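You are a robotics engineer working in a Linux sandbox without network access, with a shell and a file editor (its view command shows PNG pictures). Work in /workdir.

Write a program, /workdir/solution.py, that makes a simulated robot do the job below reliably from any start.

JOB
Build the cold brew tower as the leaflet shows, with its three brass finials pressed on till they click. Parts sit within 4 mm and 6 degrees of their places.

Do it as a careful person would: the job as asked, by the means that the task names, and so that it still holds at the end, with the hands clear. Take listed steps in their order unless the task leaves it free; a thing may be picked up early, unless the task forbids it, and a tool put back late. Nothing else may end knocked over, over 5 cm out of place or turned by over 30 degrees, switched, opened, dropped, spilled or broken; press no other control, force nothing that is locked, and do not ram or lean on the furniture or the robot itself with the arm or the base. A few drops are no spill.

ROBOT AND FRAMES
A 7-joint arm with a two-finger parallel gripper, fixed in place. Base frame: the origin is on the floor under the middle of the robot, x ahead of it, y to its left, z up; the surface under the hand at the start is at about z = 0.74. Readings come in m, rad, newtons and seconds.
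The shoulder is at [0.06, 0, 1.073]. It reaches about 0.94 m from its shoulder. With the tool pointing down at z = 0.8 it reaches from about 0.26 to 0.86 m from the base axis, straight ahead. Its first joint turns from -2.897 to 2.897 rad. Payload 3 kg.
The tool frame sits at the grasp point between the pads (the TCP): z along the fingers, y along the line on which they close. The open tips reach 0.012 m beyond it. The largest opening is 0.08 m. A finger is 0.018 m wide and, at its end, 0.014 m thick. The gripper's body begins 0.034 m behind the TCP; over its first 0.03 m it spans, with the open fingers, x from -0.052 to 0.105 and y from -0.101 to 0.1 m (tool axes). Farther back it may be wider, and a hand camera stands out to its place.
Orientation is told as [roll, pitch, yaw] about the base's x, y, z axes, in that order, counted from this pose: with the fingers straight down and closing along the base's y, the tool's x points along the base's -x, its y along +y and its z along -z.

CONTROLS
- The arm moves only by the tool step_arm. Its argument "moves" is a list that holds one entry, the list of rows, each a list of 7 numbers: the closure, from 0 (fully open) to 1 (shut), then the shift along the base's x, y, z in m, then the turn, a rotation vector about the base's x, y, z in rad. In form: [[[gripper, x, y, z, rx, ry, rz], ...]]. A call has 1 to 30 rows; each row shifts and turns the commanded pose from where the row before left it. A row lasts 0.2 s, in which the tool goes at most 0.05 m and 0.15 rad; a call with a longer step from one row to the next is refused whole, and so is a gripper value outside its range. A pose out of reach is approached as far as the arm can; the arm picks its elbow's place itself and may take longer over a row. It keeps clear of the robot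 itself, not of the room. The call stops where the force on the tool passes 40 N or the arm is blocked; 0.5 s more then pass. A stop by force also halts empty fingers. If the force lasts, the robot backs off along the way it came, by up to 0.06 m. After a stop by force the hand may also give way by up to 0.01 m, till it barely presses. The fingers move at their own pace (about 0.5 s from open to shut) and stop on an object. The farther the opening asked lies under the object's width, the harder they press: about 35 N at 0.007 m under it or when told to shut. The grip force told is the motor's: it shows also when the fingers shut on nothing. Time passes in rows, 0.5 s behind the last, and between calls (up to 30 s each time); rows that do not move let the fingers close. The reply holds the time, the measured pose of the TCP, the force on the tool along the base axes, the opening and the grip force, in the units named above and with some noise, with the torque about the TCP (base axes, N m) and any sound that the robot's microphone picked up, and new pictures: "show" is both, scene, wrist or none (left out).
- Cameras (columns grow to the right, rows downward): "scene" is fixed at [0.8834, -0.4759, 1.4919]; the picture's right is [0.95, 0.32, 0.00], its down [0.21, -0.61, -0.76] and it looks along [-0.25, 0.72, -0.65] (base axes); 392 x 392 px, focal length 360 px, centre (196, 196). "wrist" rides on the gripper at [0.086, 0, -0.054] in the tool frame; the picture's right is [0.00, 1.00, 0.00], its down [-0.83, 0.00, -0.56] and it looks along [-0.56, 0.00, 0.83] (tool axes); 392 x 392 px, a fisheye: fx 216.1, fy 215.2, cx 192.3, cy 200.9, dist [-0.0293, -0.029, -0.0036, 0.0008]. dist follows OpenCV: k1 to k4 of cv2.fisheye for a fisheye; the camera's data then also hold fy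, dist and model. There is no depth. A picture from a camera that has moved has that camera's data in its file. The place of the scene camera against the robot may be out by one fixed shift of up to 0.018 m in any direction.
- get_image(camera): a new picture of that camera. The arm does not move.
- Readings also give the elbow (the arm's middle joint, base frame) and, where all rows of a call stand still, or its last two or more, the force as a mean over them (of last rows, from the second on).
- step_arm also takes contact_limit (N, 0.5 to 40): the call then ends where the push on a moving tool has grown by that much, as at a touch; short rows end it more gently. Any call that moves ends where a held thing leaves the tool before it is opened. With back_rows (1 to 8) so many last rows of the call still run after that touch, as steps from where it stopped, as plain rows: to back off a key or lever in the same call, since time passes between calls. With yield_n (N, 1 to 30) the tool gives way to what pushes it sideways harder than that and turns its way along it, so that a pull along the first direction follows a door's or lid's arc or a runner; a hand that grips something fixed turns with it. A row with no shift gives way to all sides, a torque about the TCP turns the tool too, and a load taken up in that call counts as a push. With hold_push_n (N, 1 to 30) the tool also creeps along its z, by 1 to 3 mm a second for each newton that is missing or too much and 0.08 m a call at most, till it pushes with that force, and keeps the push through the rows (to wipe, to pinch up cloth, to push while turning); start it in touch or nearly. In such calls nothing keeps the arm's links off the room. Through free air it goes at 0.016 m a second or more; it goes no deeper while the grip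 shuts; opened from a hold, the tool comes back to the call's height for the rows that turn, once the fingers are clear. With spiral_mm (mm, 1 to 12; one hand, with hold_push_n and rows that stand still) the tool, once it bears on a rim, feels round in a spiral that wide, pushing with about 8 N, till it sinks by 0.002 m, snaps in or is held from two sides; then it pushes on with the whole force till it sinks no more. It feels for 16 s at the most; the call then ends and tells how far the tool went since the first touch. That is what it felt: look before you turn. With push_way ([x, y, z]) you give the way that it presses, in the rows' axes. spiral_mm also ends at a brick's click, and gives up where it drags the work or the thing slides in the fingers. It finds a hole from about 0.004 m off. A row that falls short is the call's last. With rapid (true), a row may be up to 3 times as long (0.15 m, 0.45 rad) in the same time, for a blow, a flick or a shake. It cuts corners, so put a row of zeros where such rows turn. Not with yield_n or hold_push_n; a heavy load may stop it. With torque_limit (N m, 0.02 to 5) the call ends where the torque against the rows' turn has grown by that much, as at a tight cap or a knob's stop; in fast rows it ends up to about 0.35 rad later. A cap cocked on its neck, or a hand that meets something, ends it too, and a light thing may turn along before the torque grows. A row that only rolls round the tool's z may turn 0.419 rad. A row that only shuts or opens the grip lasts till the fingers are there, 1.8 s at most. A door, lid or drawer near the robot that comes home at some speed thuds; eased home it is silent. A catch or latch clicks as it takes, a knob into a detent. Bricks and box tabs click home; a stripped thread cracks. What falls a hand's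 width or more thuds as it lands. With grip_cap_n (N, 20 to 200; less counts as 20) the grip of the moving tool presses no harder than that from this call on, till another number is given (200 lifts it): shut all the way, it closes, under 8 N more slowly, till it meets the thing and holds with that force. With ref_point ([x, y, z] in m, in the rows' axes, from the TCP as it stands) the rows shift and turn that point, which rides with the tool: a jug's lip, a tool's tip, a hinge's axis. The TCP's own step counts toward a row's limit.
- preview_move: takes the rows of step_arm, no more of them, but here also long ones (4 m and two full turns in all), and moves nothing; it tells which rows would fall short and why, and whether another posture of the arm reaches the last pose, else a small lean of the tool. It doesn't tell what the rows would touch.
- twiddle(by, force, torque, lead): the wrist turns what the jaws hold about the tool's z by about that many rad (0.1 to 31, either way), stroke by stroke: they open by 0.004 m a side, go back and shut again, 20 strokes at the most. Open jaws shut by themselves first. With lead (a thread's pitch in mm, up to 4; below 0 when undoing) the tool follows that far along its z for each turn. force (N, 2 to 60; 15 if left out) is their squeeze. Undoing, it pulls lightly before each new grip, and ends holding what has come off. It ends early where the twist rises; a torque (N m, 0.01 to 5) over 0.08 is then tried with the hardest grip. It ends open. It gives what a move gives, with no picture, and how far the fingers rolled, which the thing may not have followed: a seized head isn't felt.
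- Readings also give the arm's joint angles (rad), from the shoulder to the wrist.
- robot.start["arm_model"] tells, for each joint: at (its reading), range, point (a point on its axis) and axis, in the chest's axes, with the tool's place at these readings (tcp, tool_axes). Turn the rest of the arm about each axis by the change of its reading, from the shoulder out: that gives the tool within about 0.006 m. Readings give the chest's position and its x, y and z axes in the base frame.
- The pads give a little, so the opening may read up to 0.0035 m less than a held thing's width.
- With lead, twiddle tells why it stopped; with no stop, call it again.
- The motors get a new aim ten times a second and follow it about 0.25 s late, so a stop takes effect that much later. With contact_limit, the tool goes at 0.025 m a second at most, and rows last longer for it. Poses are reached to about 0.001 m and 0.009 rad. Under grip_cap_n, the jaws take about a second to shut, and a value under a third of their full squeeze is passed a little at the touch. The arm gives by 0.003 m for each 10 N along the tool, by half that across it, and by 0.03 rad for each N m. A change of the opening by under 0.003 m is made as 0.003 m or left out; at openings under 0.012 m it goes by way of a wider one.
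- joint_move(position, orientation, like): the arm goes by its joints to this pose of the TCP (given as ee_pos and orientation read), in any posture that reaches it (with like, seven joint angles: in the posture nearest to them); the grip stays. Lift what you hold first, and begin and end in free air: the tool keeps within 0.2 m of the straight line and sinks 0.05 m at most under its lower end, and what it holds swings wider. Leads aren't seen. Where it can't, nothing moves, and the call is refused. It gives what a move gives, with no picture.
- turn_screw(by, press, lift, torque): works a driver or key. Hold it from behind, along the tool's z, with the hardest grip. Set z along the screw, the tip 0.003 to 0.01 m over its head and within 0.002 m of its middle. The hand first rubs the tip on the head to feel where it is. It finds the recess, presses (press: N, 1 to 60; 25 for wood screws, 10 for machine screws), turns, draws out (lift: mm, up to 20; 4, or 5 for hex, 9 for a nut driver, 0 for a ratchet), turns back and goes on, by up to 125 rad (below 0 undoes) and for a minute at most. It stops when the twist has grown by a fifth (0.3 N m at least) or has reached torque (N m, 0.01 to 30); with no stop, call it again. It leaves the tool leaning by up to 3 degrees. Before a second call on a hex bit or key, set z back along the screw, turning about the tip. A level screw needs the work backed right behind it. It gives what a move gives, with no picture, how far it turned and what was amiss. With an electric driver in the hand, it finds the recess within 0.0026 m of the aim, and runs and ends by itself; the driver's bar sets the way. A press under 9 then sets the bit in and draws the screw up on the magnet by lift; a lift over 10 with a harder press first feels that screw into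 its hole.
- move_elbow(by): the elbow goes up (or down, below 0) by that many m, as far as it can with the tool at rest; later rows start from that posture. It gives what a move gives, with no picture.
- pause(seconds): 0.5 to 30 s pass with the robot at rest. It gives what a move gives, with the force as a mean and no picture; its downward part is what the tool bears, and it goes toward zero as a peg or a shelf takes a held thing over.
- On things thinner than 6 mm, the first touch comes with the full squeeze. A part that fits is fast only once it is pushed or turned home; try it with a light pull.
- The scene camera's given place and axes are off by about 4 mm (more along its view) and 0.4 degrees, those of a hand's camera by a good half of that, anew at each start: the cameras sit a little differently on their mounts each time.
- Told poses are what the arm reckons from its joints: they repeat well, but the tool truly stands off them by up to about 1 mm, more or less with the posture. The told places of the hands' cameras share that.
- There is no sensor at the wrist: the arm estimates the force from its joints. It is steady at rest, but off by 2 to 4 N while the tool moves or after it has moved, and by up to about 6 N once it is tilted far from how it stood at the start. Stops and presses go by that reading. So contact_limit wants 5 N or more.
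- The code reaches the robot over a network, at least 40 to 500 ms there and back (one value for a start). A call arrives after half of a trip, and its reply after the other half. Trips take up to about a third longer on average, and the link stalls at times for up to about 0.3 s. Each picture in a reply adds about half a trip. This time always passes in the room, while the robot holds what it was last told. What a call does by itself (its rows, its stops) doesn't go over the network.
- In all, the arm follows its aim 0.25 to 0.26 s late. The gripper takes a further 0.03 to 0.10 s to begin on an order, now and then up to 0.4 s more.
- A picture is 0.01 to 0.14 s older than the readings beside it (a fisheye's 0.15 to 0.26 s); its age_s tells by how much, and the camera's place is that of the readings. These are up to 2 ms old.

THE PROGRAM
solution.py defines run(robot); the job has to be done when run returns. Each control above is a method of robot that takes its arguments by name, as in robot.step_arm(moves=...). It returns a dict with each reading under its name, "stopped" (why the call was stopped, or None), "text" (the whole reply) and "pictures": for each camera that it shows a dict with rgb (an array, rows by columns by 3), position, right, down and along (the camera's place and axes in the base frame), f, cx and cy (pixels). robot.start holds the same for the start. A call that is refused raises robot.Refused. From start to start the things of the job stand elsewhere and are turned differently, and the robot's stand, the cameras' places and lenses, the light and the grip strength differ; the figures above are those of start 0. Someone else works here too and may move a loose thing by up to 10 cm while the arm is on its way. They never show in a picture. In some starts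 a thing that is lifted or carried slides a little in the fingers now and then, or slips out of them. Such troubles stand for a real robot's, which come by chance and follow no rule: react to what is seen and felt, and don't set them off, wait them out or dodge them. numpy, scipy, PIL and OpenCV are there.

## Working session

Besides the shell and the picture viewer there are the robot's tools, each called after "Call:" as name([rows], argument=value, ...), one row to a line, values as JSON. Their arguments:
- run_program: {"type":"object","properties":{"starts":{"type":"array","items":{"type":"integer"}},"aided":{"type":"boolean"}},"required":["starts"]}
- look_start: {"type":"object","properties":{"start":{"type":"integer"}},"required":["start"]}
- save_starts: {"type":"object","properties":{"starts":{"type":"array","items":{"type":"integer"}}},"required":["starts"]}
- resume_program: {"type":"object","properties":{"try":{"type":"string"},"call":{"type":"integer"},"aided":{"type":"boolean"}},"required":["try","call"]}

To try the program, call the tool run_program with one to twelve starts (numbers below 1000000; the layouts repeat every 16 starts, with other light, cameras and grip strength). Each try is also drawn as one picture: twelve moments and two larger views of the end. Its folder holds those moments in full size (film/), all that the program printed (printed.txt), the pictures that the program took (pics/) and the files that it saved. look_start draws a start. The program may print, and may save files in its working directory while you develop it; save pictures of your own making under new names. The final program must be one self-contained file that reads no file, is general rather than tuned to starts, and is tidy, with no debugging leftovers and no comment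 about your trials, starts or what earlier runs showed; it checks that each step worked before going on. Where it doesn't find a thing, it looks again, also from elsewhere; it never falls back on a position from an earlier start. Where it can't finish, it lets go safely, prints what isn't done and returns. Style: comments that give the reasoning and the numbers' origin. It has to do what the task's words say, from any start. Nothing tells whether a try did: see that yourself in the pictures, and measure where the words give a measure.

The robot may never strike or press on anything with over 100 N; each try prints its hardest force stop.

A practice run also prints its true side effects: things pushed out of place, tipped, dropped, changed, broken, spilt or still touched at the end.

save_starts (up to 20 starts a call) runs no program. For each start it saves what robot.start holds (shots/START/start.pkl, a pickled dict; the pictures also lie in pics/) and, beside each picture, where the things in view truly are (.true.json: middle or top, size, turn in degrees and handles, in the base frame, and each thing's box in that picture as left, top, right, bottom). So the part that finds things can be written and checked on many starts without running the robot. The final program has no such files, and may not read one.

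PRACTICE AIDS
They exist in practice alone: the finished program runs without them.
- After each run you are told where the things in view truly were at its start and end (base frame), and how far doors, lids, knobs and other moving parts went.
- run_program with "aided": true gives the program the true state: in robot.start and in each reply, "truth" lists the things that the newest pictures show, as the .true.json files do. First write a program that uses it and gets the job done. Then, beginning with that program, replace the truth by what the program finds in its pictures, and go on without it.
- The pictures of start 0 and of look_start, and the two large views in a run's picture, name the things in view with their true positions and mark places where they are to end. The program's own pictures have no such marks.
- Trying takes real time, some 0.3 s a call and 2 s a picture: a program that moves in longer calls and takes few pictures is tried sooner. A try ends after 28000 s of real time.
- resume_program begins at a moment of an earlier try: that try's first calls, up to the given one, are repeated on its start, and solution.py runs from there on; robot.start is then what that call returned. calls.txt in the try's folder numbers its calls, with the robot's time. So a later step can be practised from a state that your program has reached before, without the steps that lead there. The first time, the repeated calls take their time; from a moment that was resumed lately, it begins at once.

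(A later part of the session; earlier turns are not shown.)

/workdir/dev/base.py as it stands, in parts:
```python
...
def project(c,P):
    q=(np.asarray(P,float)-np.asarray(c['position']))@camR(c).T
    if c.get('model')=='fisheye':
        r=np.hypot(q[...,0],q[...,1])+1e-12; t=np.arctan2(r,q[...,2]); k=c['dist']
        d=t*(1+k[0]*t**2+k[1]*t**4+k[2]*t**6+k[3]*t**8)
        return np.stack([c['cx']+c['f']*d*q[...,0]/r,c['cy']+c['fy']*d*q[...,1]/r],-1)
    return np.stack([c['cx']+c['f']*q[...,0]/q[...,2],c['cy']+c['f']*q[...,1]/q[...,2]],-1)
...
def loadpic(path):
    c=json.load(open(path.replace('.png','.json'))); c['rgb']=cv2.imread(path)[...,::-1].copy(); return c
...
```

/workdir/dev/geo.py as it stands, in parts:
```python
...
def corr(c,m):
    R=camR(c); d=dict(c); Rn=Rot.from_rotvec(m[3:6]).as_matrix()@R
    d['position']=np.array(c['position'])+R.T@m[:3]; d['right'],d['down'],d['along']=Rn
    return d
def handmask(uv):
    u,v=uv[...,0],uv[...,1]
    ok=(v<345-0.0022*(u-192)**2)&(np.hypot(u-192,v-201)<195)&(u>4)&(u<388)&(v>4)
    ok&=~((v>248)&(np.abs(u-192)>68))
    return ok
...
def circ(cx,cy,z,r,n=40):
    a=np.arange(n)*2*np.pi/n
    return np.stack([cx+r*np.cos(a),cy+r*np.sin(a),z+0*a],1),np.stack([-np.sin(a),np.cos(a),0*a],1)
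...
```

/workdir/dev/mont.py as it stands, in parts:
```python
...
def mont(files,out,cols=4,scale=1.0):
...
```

View /workdir/start0/pics/000_scene.png

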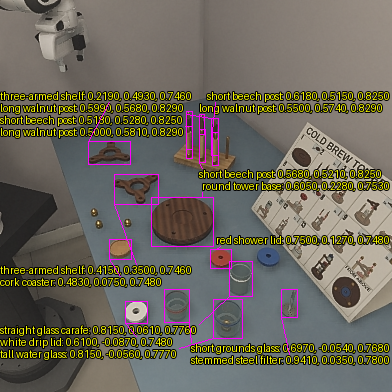

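```bash
cd /workdir; ls v | head -80; ls start0/pics shots/0 shots/0/pics 2>/dev/null; ls runs/009_start16 runs/009_start16/pics | head -60; python3 -c "
import json
t=json.load(open('runs/009_start16/log.json'))
print(t.keys())
for x in t['truth']: print(x)
"; cat dev/mont.py
```

```text
a.png
b.png
c.png
shots/0:
pics
start.pkl

shots/0/pics:
000_scene.json
000_scene.png
000_scene.true.json
000_wrist.json
000_wrist.png
000_wrist.true.json

start0/pics:
000_scene.json
000_scene.png
000_wrist.json
000_wrist.png
runs/009_start16:
calls.txt
film
film.png
log.json
mount.npy
pics
printed.txt
solution.py

runs/009_start16/pics:
000_scene.json
000_scene.png
000_wrist.json
000_wrist.png
001_wrist.json
001_wrist.png
002_wrist.json
002_wrist.png
003_wrist.json
003_wrist.png
005_wrist.json
005_wrist.png
006_wrist.json
006_wrist.png
007_wrist.json
007_wrist.png
009_wrist.json
009_wrist.png
010_wrist.json
010_wrist.png
011_wrist.json
011_wrist.png
013_wrist.json
013_wrist.png
017_wrist.json
017_wrist.png
020_wrist.json
020_wrist.png
023_wrist.json
023_wrist.png
025_wrist.json
025_wrist.png
dict_keys(['log', 'truth'])
{'name': 'round tower base', 'centre': [0.605, 0.228, 0.753], 'size': [0.18, 0.18, 0.026], 'yaw': -60.0, 'tilt': 0, 'foot_top_z': [0.74, 0.766]}
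{'name': 'long walnut post', 'centre': [0.5, 0.581, 0.829], 'size': [0.019, 0.019, 0.162], 'yaw': -7.0, 'tilt': 0, 'foot_top_z': [0.748, 0.91]}
{'name': 'short beech post', 'centre': [0.518, 0.528, 0.825], 'size': [0.019, 0.019, 0.122], 'yaw': -7.0, 'tilt': 0, 'foot_top_z': [0.764, 0.886]}
{'name': 'long walnut post', 'centre': [0.55, 0.574, 0.829], 'size': [0.019, 0.019, 0.162], 'yaw': -7.0, 'tilt': 0, 'foot_top_z': [0.748, 0.91]}
{'name': 'short beech post', 'centre': [0.568, 0.522, 0.825], 'size': [0.019, 0.019, 0.122], 'yaw': -7.0, 'tilt': 0, 'foot_top_z': [0.764, 0.886]}
{'name': 'long walnut post', 'centre': [0.599, 0.568, 0.829], 'size': [0.019, 0.019, 0.162], 'yaw': -7.0, 'tilt': 0, 'foot_top_z': [0.748, 0.91]}
{'name': 'short beech post', 'centre': [0.617, 0.515, 0.825], 'size': [0.019, 0.019, 0.122], 'yaw': -7.0, 'tilt': 0, 'foot_top_z': [0.764, 0.886]}
{'name': 'three-armed shelf', 'centre': [0.415, 0.35, 0.746], 'size': [0.148, 0.132, 0.012], 'yaw': -26.0, 'tilt': 0, 'foot_top_z': [0.74, 0.752]}
{'name': 'three-armed shelf', 'centre': [0.219, 0.493, 0.746], 'size': [0.148, 0.132, 0.012], 'yaw': 26.0, 'tilt': 0, 'foot_top_z': [0.74, 0.752]}
{'name': 'cork coaster', 'centre': [0.483, 0.075, 0.748], 'size': [0.058, 0.058, 0.016], 'yaw': 148.0, 'tilt': 0, 'foot_top_z': [0.74, 0.756]}
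{'name': 'straight glass carafe', 'centre': [0.815, 0.062, 0.776], 'size': [0.05, 0.05, 0.072], 'yaw': 33.0, 'tilt': 0, 'foot_top_z': [0.74, 0.812]}
{'name': 'white drip lid', 'centre': [0.61, -0.087, 0.748], 'size': [0.05, 0.05, 0.016], 'yaw': 27.0, 'tilt': 0, 'foot_top_z': [0.74, 0.756]}
{'name': 'short grounds glass', 'centre': [0.697, -0.054, 0.768], 'size': [0.054, 0.054, 0.056], 'yaw': -24.0, 'tilt': 0, 'foot_top_z': [0.74, 0.796]}
{'name': 'stemmed steel filter', 'centre': [0.941, 0.036, 0.78], 'size': [0.037, 0.037, 0.08], 'yaw': -149.0, 'tilt': 0, 'foot_top_z': [0.74, 0.82]}
{'name': 'red shower lid', 'centre': [0.75, 0.127, 0.748], 'size': [0.054, 0.054, 0.016], 'yaw': 10.0, 'tilt': 0, 'foot_top_z': [0.74, 0.756]}
{'name': 'tall water glass', 'centre': [0.815, -0.056, 0.777], 'size': [0.058, 0.058, 0.075], 'yaw': 59.0, 'tilt': 0, 'foot_top_z': [0.74, 0.815]}
import sys,cv2,numpy as np
def mont(files,out,cols=4,scale=1.0):
    ims=[]
    for f in files:
        im=cv2.imread(f) if isinstance(f,str) else f
        im=cv2.resize(im,None,fx=scale,fy=scale,interpolation=cv2.INTER_CUBIC)
        if isinstance(f,str): cv2.putText(im,f.split('/')[-1],(3,14),0,0.5,(0,255,255),1)
        ims.append(im)
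    h=max(i.shape[0] for i in ims); w=max(i.shape[1] for i in ims)
    ims=[np.pad(i,((0,h-i.shape[0]),(0,w-i.shape[1]),(0,0))) for i in ims]
    while len(ims)%cols: ims.append(np.zeros_like(ims[0]))
    cv2.imwrite(out,np.vstack([np.hstack(ims[i:i+cols]) for i in range(0,len(ims),cols)]))
if __name__=='__main__':
    mont(sys.argv[4:],sys.argv[1],int(sys.argv[2]),float(sys.argv[3]))
```

```bash
cd /workdir; python3 dev/mont.py v/a.png 5 0.8 $(ls runs/009_start16/pics/*wrist.png); ls runs/005_start4/pics | grep png | tr '\n' ' '; ls runs/008_start14/pics | grep png | tr '\n' ' '
```

```text
000_scene.png 000_wrist.png 002_wrist.png 003_wrist.png 005_wrist.png 006_wrist.png 007_wrist.png 012_wrist.png 016_wrist.png 017_wrist.png 021_wrist.png 022_wrist.png 026_wrist.png 027_wrist.png 031_wrist.png 032_wrist.png 036_wrist.png 037_wrist.png 041_wrist.png 045_wrist.png 049_wrist.png 050_wrist.png 054_wrist.png 055_wrist.png 059_wrist.png 060_wrist.png 064_wrist.png 068_wrist.png 072_wrist.png 000_scene.png 000_wrist.png 003_wrist.png 007_wrist.png 011_wrist.png 014_wrist.png 017_wrist.png 020_wrist.png 024_scene.png 025_scene.png 036_wrist.png 039_wrist.png 042_wrist.png 046_scene.png 047_scene.png 059_wrist.png 061_wrist.png 064_wrist.png 068_scene.png 069_scene.png 080_wrist.png 083_wrist.png 085_wrist.png 088_scene.png 089_scene.png 099_wrist.png 101_wrist.png 103_wrist.png 107_scene.png 108_scene.png 118_wrist.png 121_wrist.png 123_wrist.png 126_scene.png 127_scene.png 137_wrist.png 139_wrist.png 141_wrist.png 145_scene.png 146_scene.png 156_wrist.png 158_wrist.png 160_wrist.png 163_scene.png 164_scene.png 174_wrist.png 176_wrist.png 178_wrist.png 181_scene.png 182_scene.png 
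```

View /workdir/v/a.png

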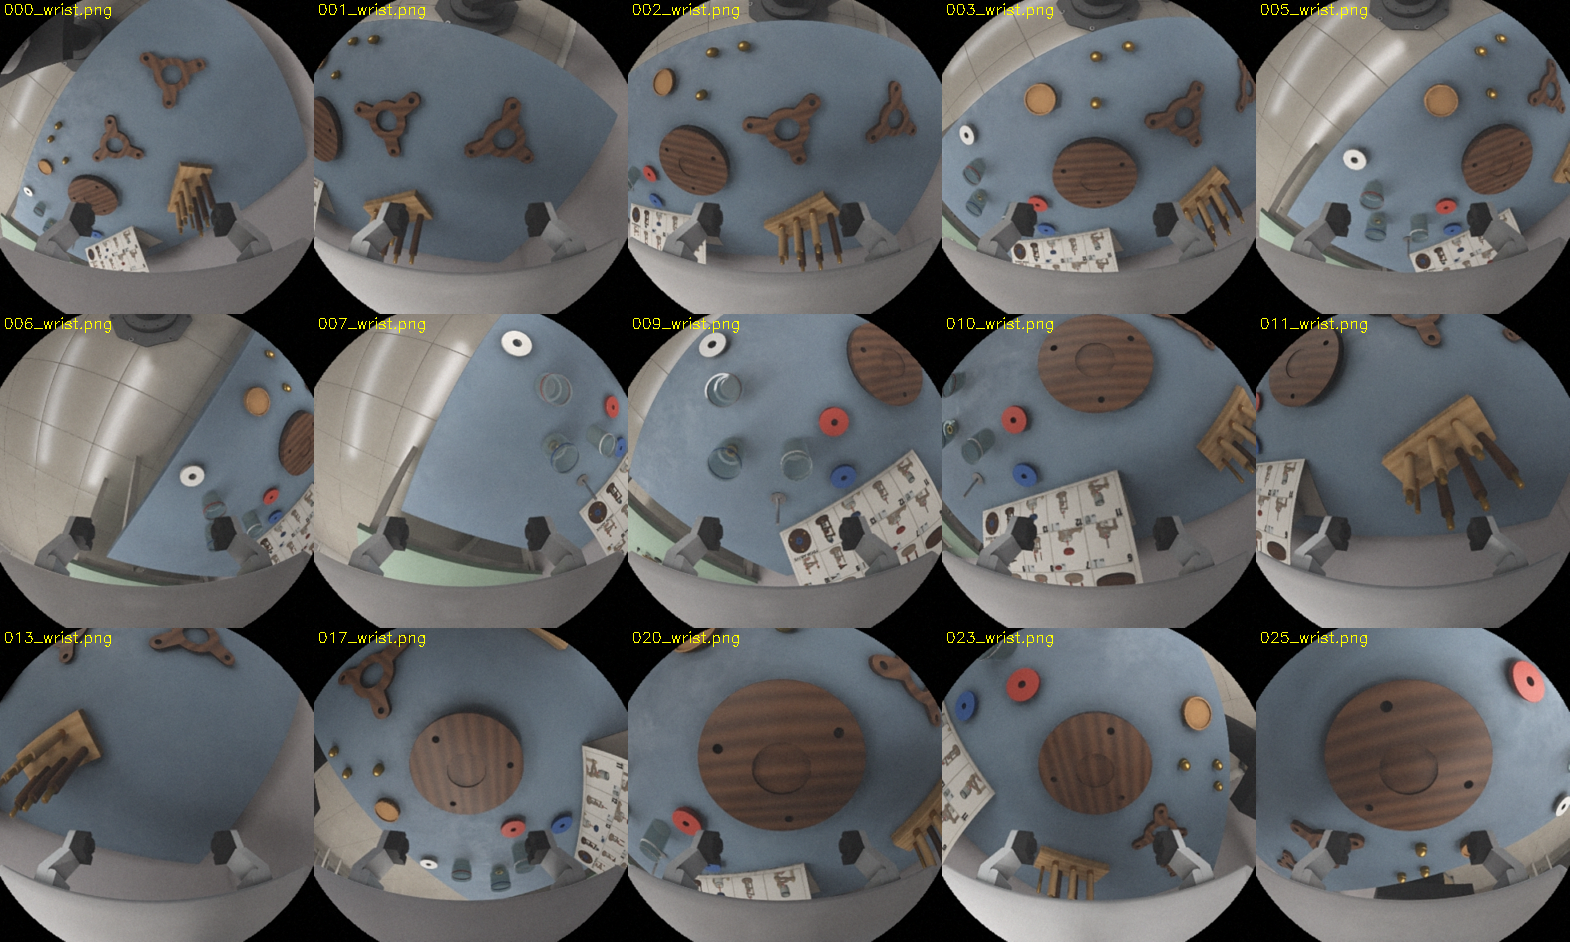

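```bash
cd /workdir; P=runs/005_start4/pics; python3 dev/mont.py v/a.png 4 1.0 $P/{016,021,026,031,036,041,045,049,054,059,064,068}_wrist.png; P=runs/008_start14/pics; python3 dev/mont.py v/b.png 4 1.0 $P/{014,017,020,039,042,061,064,083,085,121,141,178}_wrist.png
```

```text
(no output)
```

View /workdir/v/a.png

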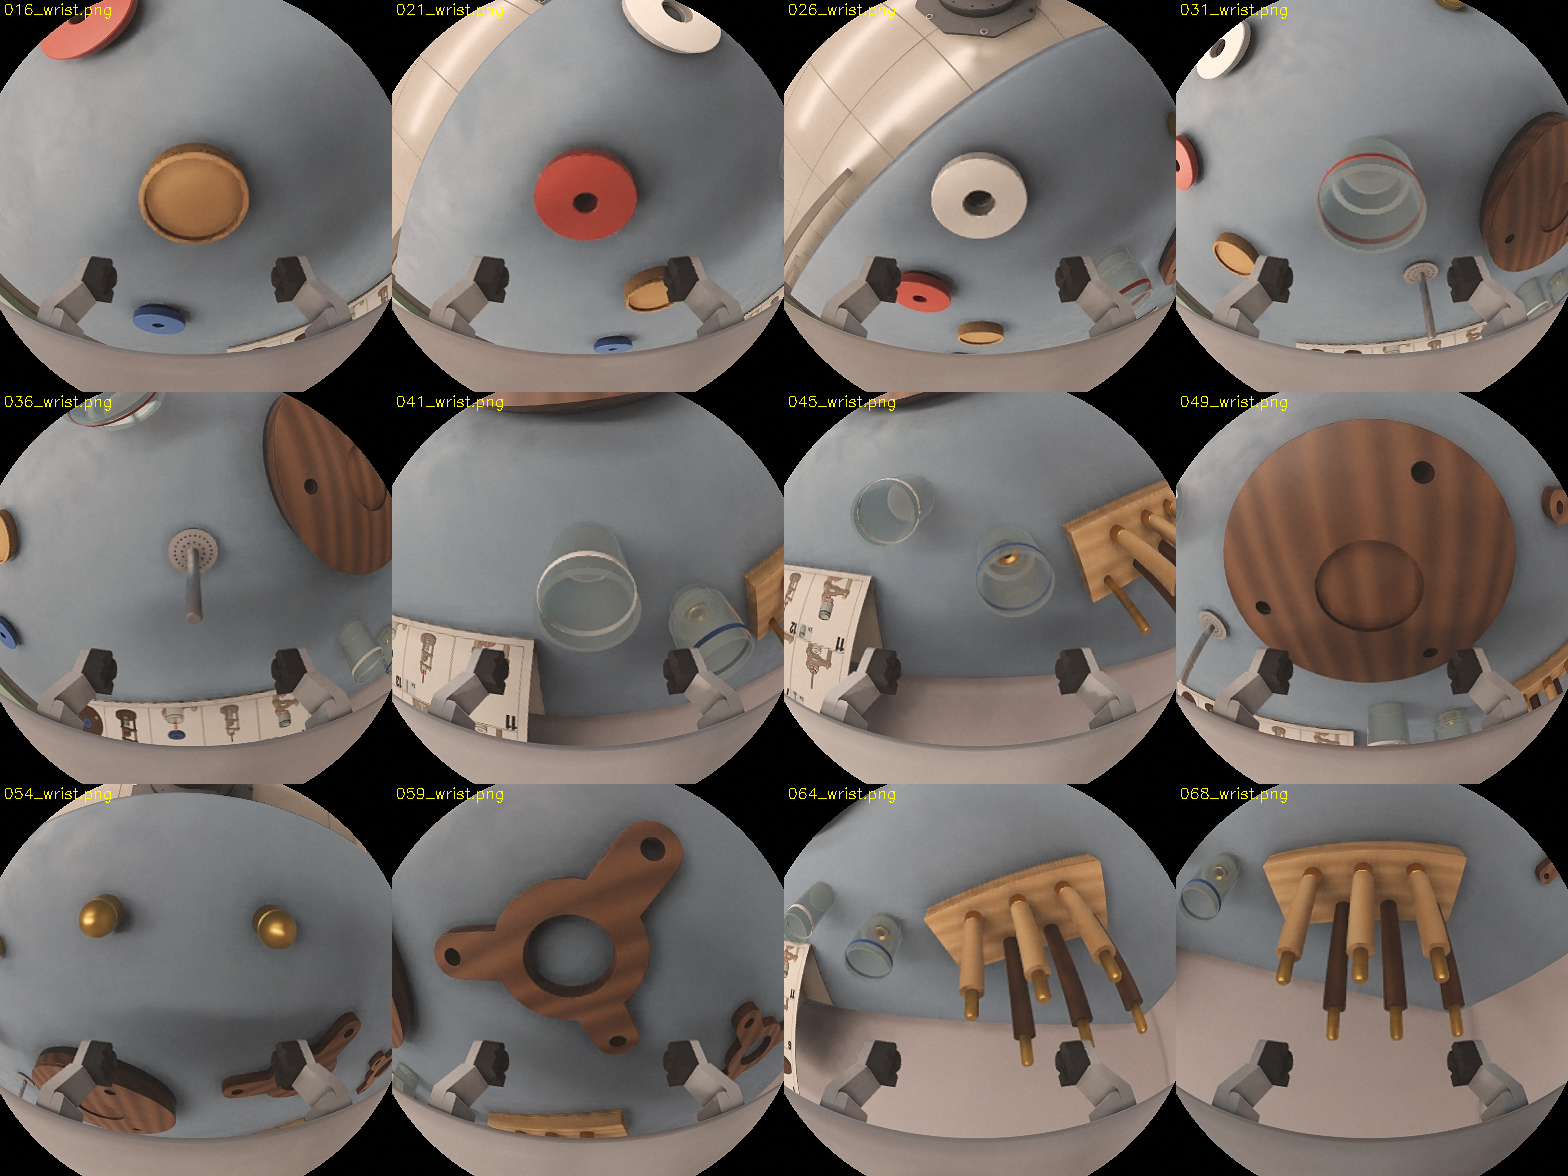

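View /workdir/v/b.png

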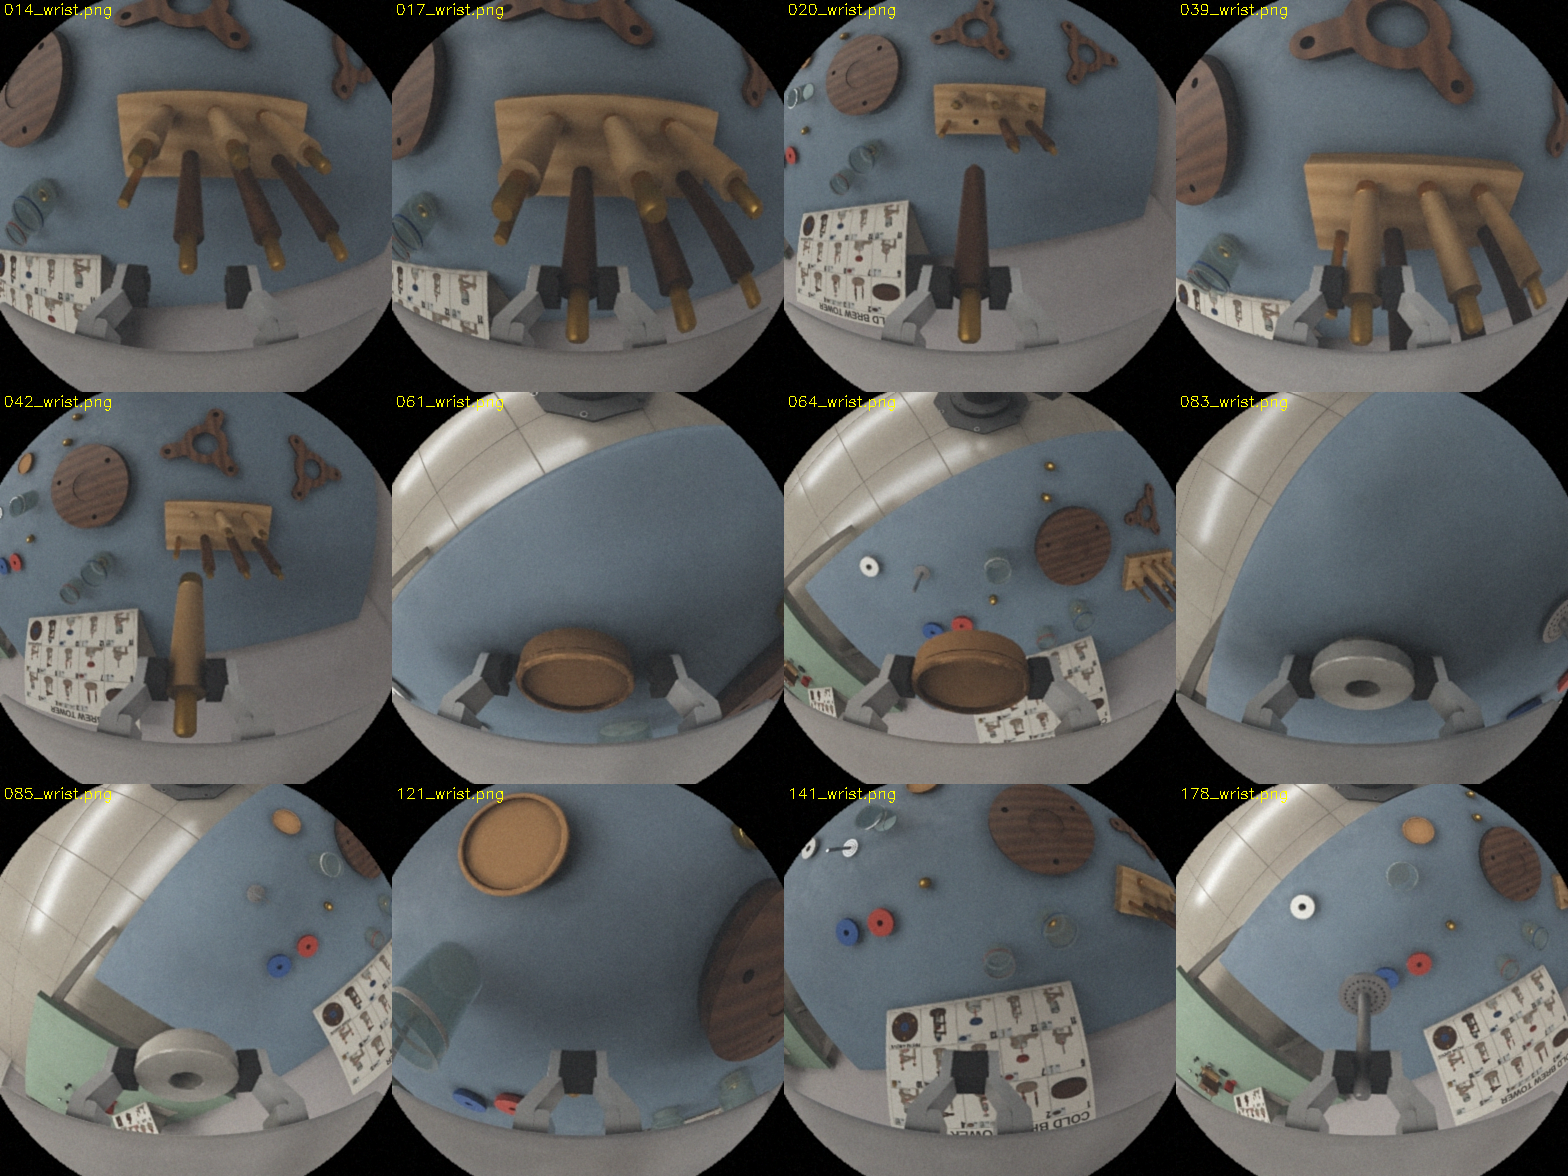

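```bash
mkdir -p /workdir/src; cd /workdir; cat > dev/col.py <<'E'
import sys; sys.path.insert(0,'/workdir')
from dev.geo import *
np.set_printoptions(suppress=True,precision=2,linewidth=170)
def feat(rgb):
    L=np.log(rgb.astype(np.float32)+6)
    return np.stack([L[...,0]-L[...,2],L[...,1]-(L[...,0]+L[...,2])/2,L.mean(-1)],-1)
def samp(V,P):
    out=[]
    for c in V:
        uv=project(c,P); ok=handmask(uv)&(np.linalg.norm(P-c['position'],axis=1)<0.42)
        if ok.mean()>0.9: out.append(np.median(feat(c['rgb'])[uv[ok,1].round().astype(int),uv[ok,0].round().astype(int)],0))
    return np.array(out)
res={}
for d in sorted(glob.glob('runs/009*')):
    T=json.load(open(d+'/log.json'))['truth']; m=np.load(d+'/mount.npy')
    V=[corr(loadpic(f),m) for f in sorted(glob.glob(f'{d}/pics/*wrist.png'))]
    b=T[0]['centre']; tb=samp(V,circ(b[0],b[1],.74,.125)[0]); print(d[-7:],'table',np.median(tb,0),tb.std(0))
    tb=np.median(tb,0)
    for t in T:
        n=t['name']; x,y,_=t['centre']; top=t['foot_top_z'][1]
        r,z={'round tower base':(.05,top),'cork coaster':(.015,top-.004),'white drip lid':(.016,top),'red shower lid':(.016,top),'stemmed steel filter':(.013,.7435),'straight glass carafe':(.025,.798),'short grounds glass':(.027,.786),'tall water glass':(.029,.805)}.get(n,(0,0))
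        if r:
            s=samp(V,circ(x,y,z,r)[0])
            if len(s): res.setdefault(n,[]).append(s-tb)
for n,l in res.items():
    a=np.vstack(l); print(n,len(a),np.percentile(a,5,0),np.median(a,0),np.percentile(a,95,0))
E
python3 dev/col.py
```

```text
start16 table [-0.18  0.01  4.75] [0.01 0.   0.06]
start17 table [-0.19  0.01  4.72] [0.01 0.   0.04]
start19 table [-0.15  0.02  4.7 ] [0.01 0.   0.06]
start21 table [-0.19  0.    4.63] [0.01 0.   0.06]
start22 table [-0.09  0.01  4.78] [0.01 0.   0.03]
start23 table [-0.24  0.01  4.84] [0.01 0.   0.09]
start24 table [-0.21  0.04  4.67] [0.01 0.   0.05]
start25 table [-0.13  0.01  4.56] [0.01 0.   0.07]
start26 table [-0.24  0.03  4.69] [0.01 0.   0.06]
start27 table [-0.12  0.02  4.89] [0.01 0.   0.04]
start28 table [-0.18  0.    4.65] [0.01 0.   0.03]
start29 table [-0.11 -0.    4.56] [0.01 0.   0.08]
round tower base 82 [ 0.47 -0.06 -0.53] [ 0.56 -0.06 -0.43] [ 0.64 -0.04 -0.14]
cork coaster 54 [ 0.73  0.02 -0.03] [0.79 0.03 0.16] [0.8  0.06 0.27]
straight glass carafe 47 [ 0.05  0.01 -0.08] [0.08 0.01 0.08] [0.13 0.02 0.19]
white drip lid 48 [ 0.19 -0.01  0.53] [ 0.23 -0.    0.6 ] [ 0.25 -0.    0.73]
short grounds glass 33 [ 0.1  -0.05 -0.31] [ 0.15 -0.03 -0.13] [ 0.21 -0.01  0.02]
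stemmed steel filter 39 [ 0.17 -0.02 -0.1 ] [ 0.21 -0.01  0.11] [ 0.23 -0.01  0.71]
red shower lid 35 [ 0.75 -0.34 -0.23] [ 1.03 -0.33 -0.08] [ 1.08 -0.22  0.29]
tall water glass 37 [-0.09 -0.01 -0.42] [-0.05  0.   -0.21] [ 0.    0.01 -0.09]
```

```bash
cd /workdir; cat > dev/orth.py <<'E'
import sys; sys.path.insert(0,'/workdir')
from dev.geo import *
def feat(rgb):
    L=np.log(rgb.astype(np.float32)+6)
    return np.stack([L[...,0]-L[...,2],L[...,1]-(L[...,0]+L[...,2])/2,L.mean(-1)],-1)
xs=np.arange(0.0,1.2,0.002); ys=np.arange(-0.3,1.0,0.002)
X,Y=np.meshgrid(xs,ys)
def ortho(V,z):
    acc=0;W=1e-6
    for c in V:
        P=np.stack([X,Y,0*X+z],-1); uv=project(c,P).astype(np.float32); d=np.linalg.norm(P-c['position'],axis=-1)
        w=(handmask(uv)*(0.3/d)**6)[...,None]; acc=acc+w*cv2.remap(c['rgb'].astype(np.float32),uv[...,0],uv[...,1],cv2.INTER_LINEAR); W=W+w
    return acc/W
ims=[]
for d in sorted(glob.glob('runs/009*')):
    m=np.load(d+'/mount.npy')
    V=[corr(loadpic(f),m) for f in sorted(glob.glob(f'{d}/pics/*wrist.png'))]
    im=ortho(V,.74).clip(0,255).astype(np.uint8)[::-1,:,::-1].copy()
    for r in (.8,.9,1.0): cv2.circle(im,(30,500),int(r/.002),(0,255,0),1)
    ims.append(im)
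mont(ims,'v/a.png',4,0.66)
E
python3 dev/orth.py
```

```text
(no output)
```

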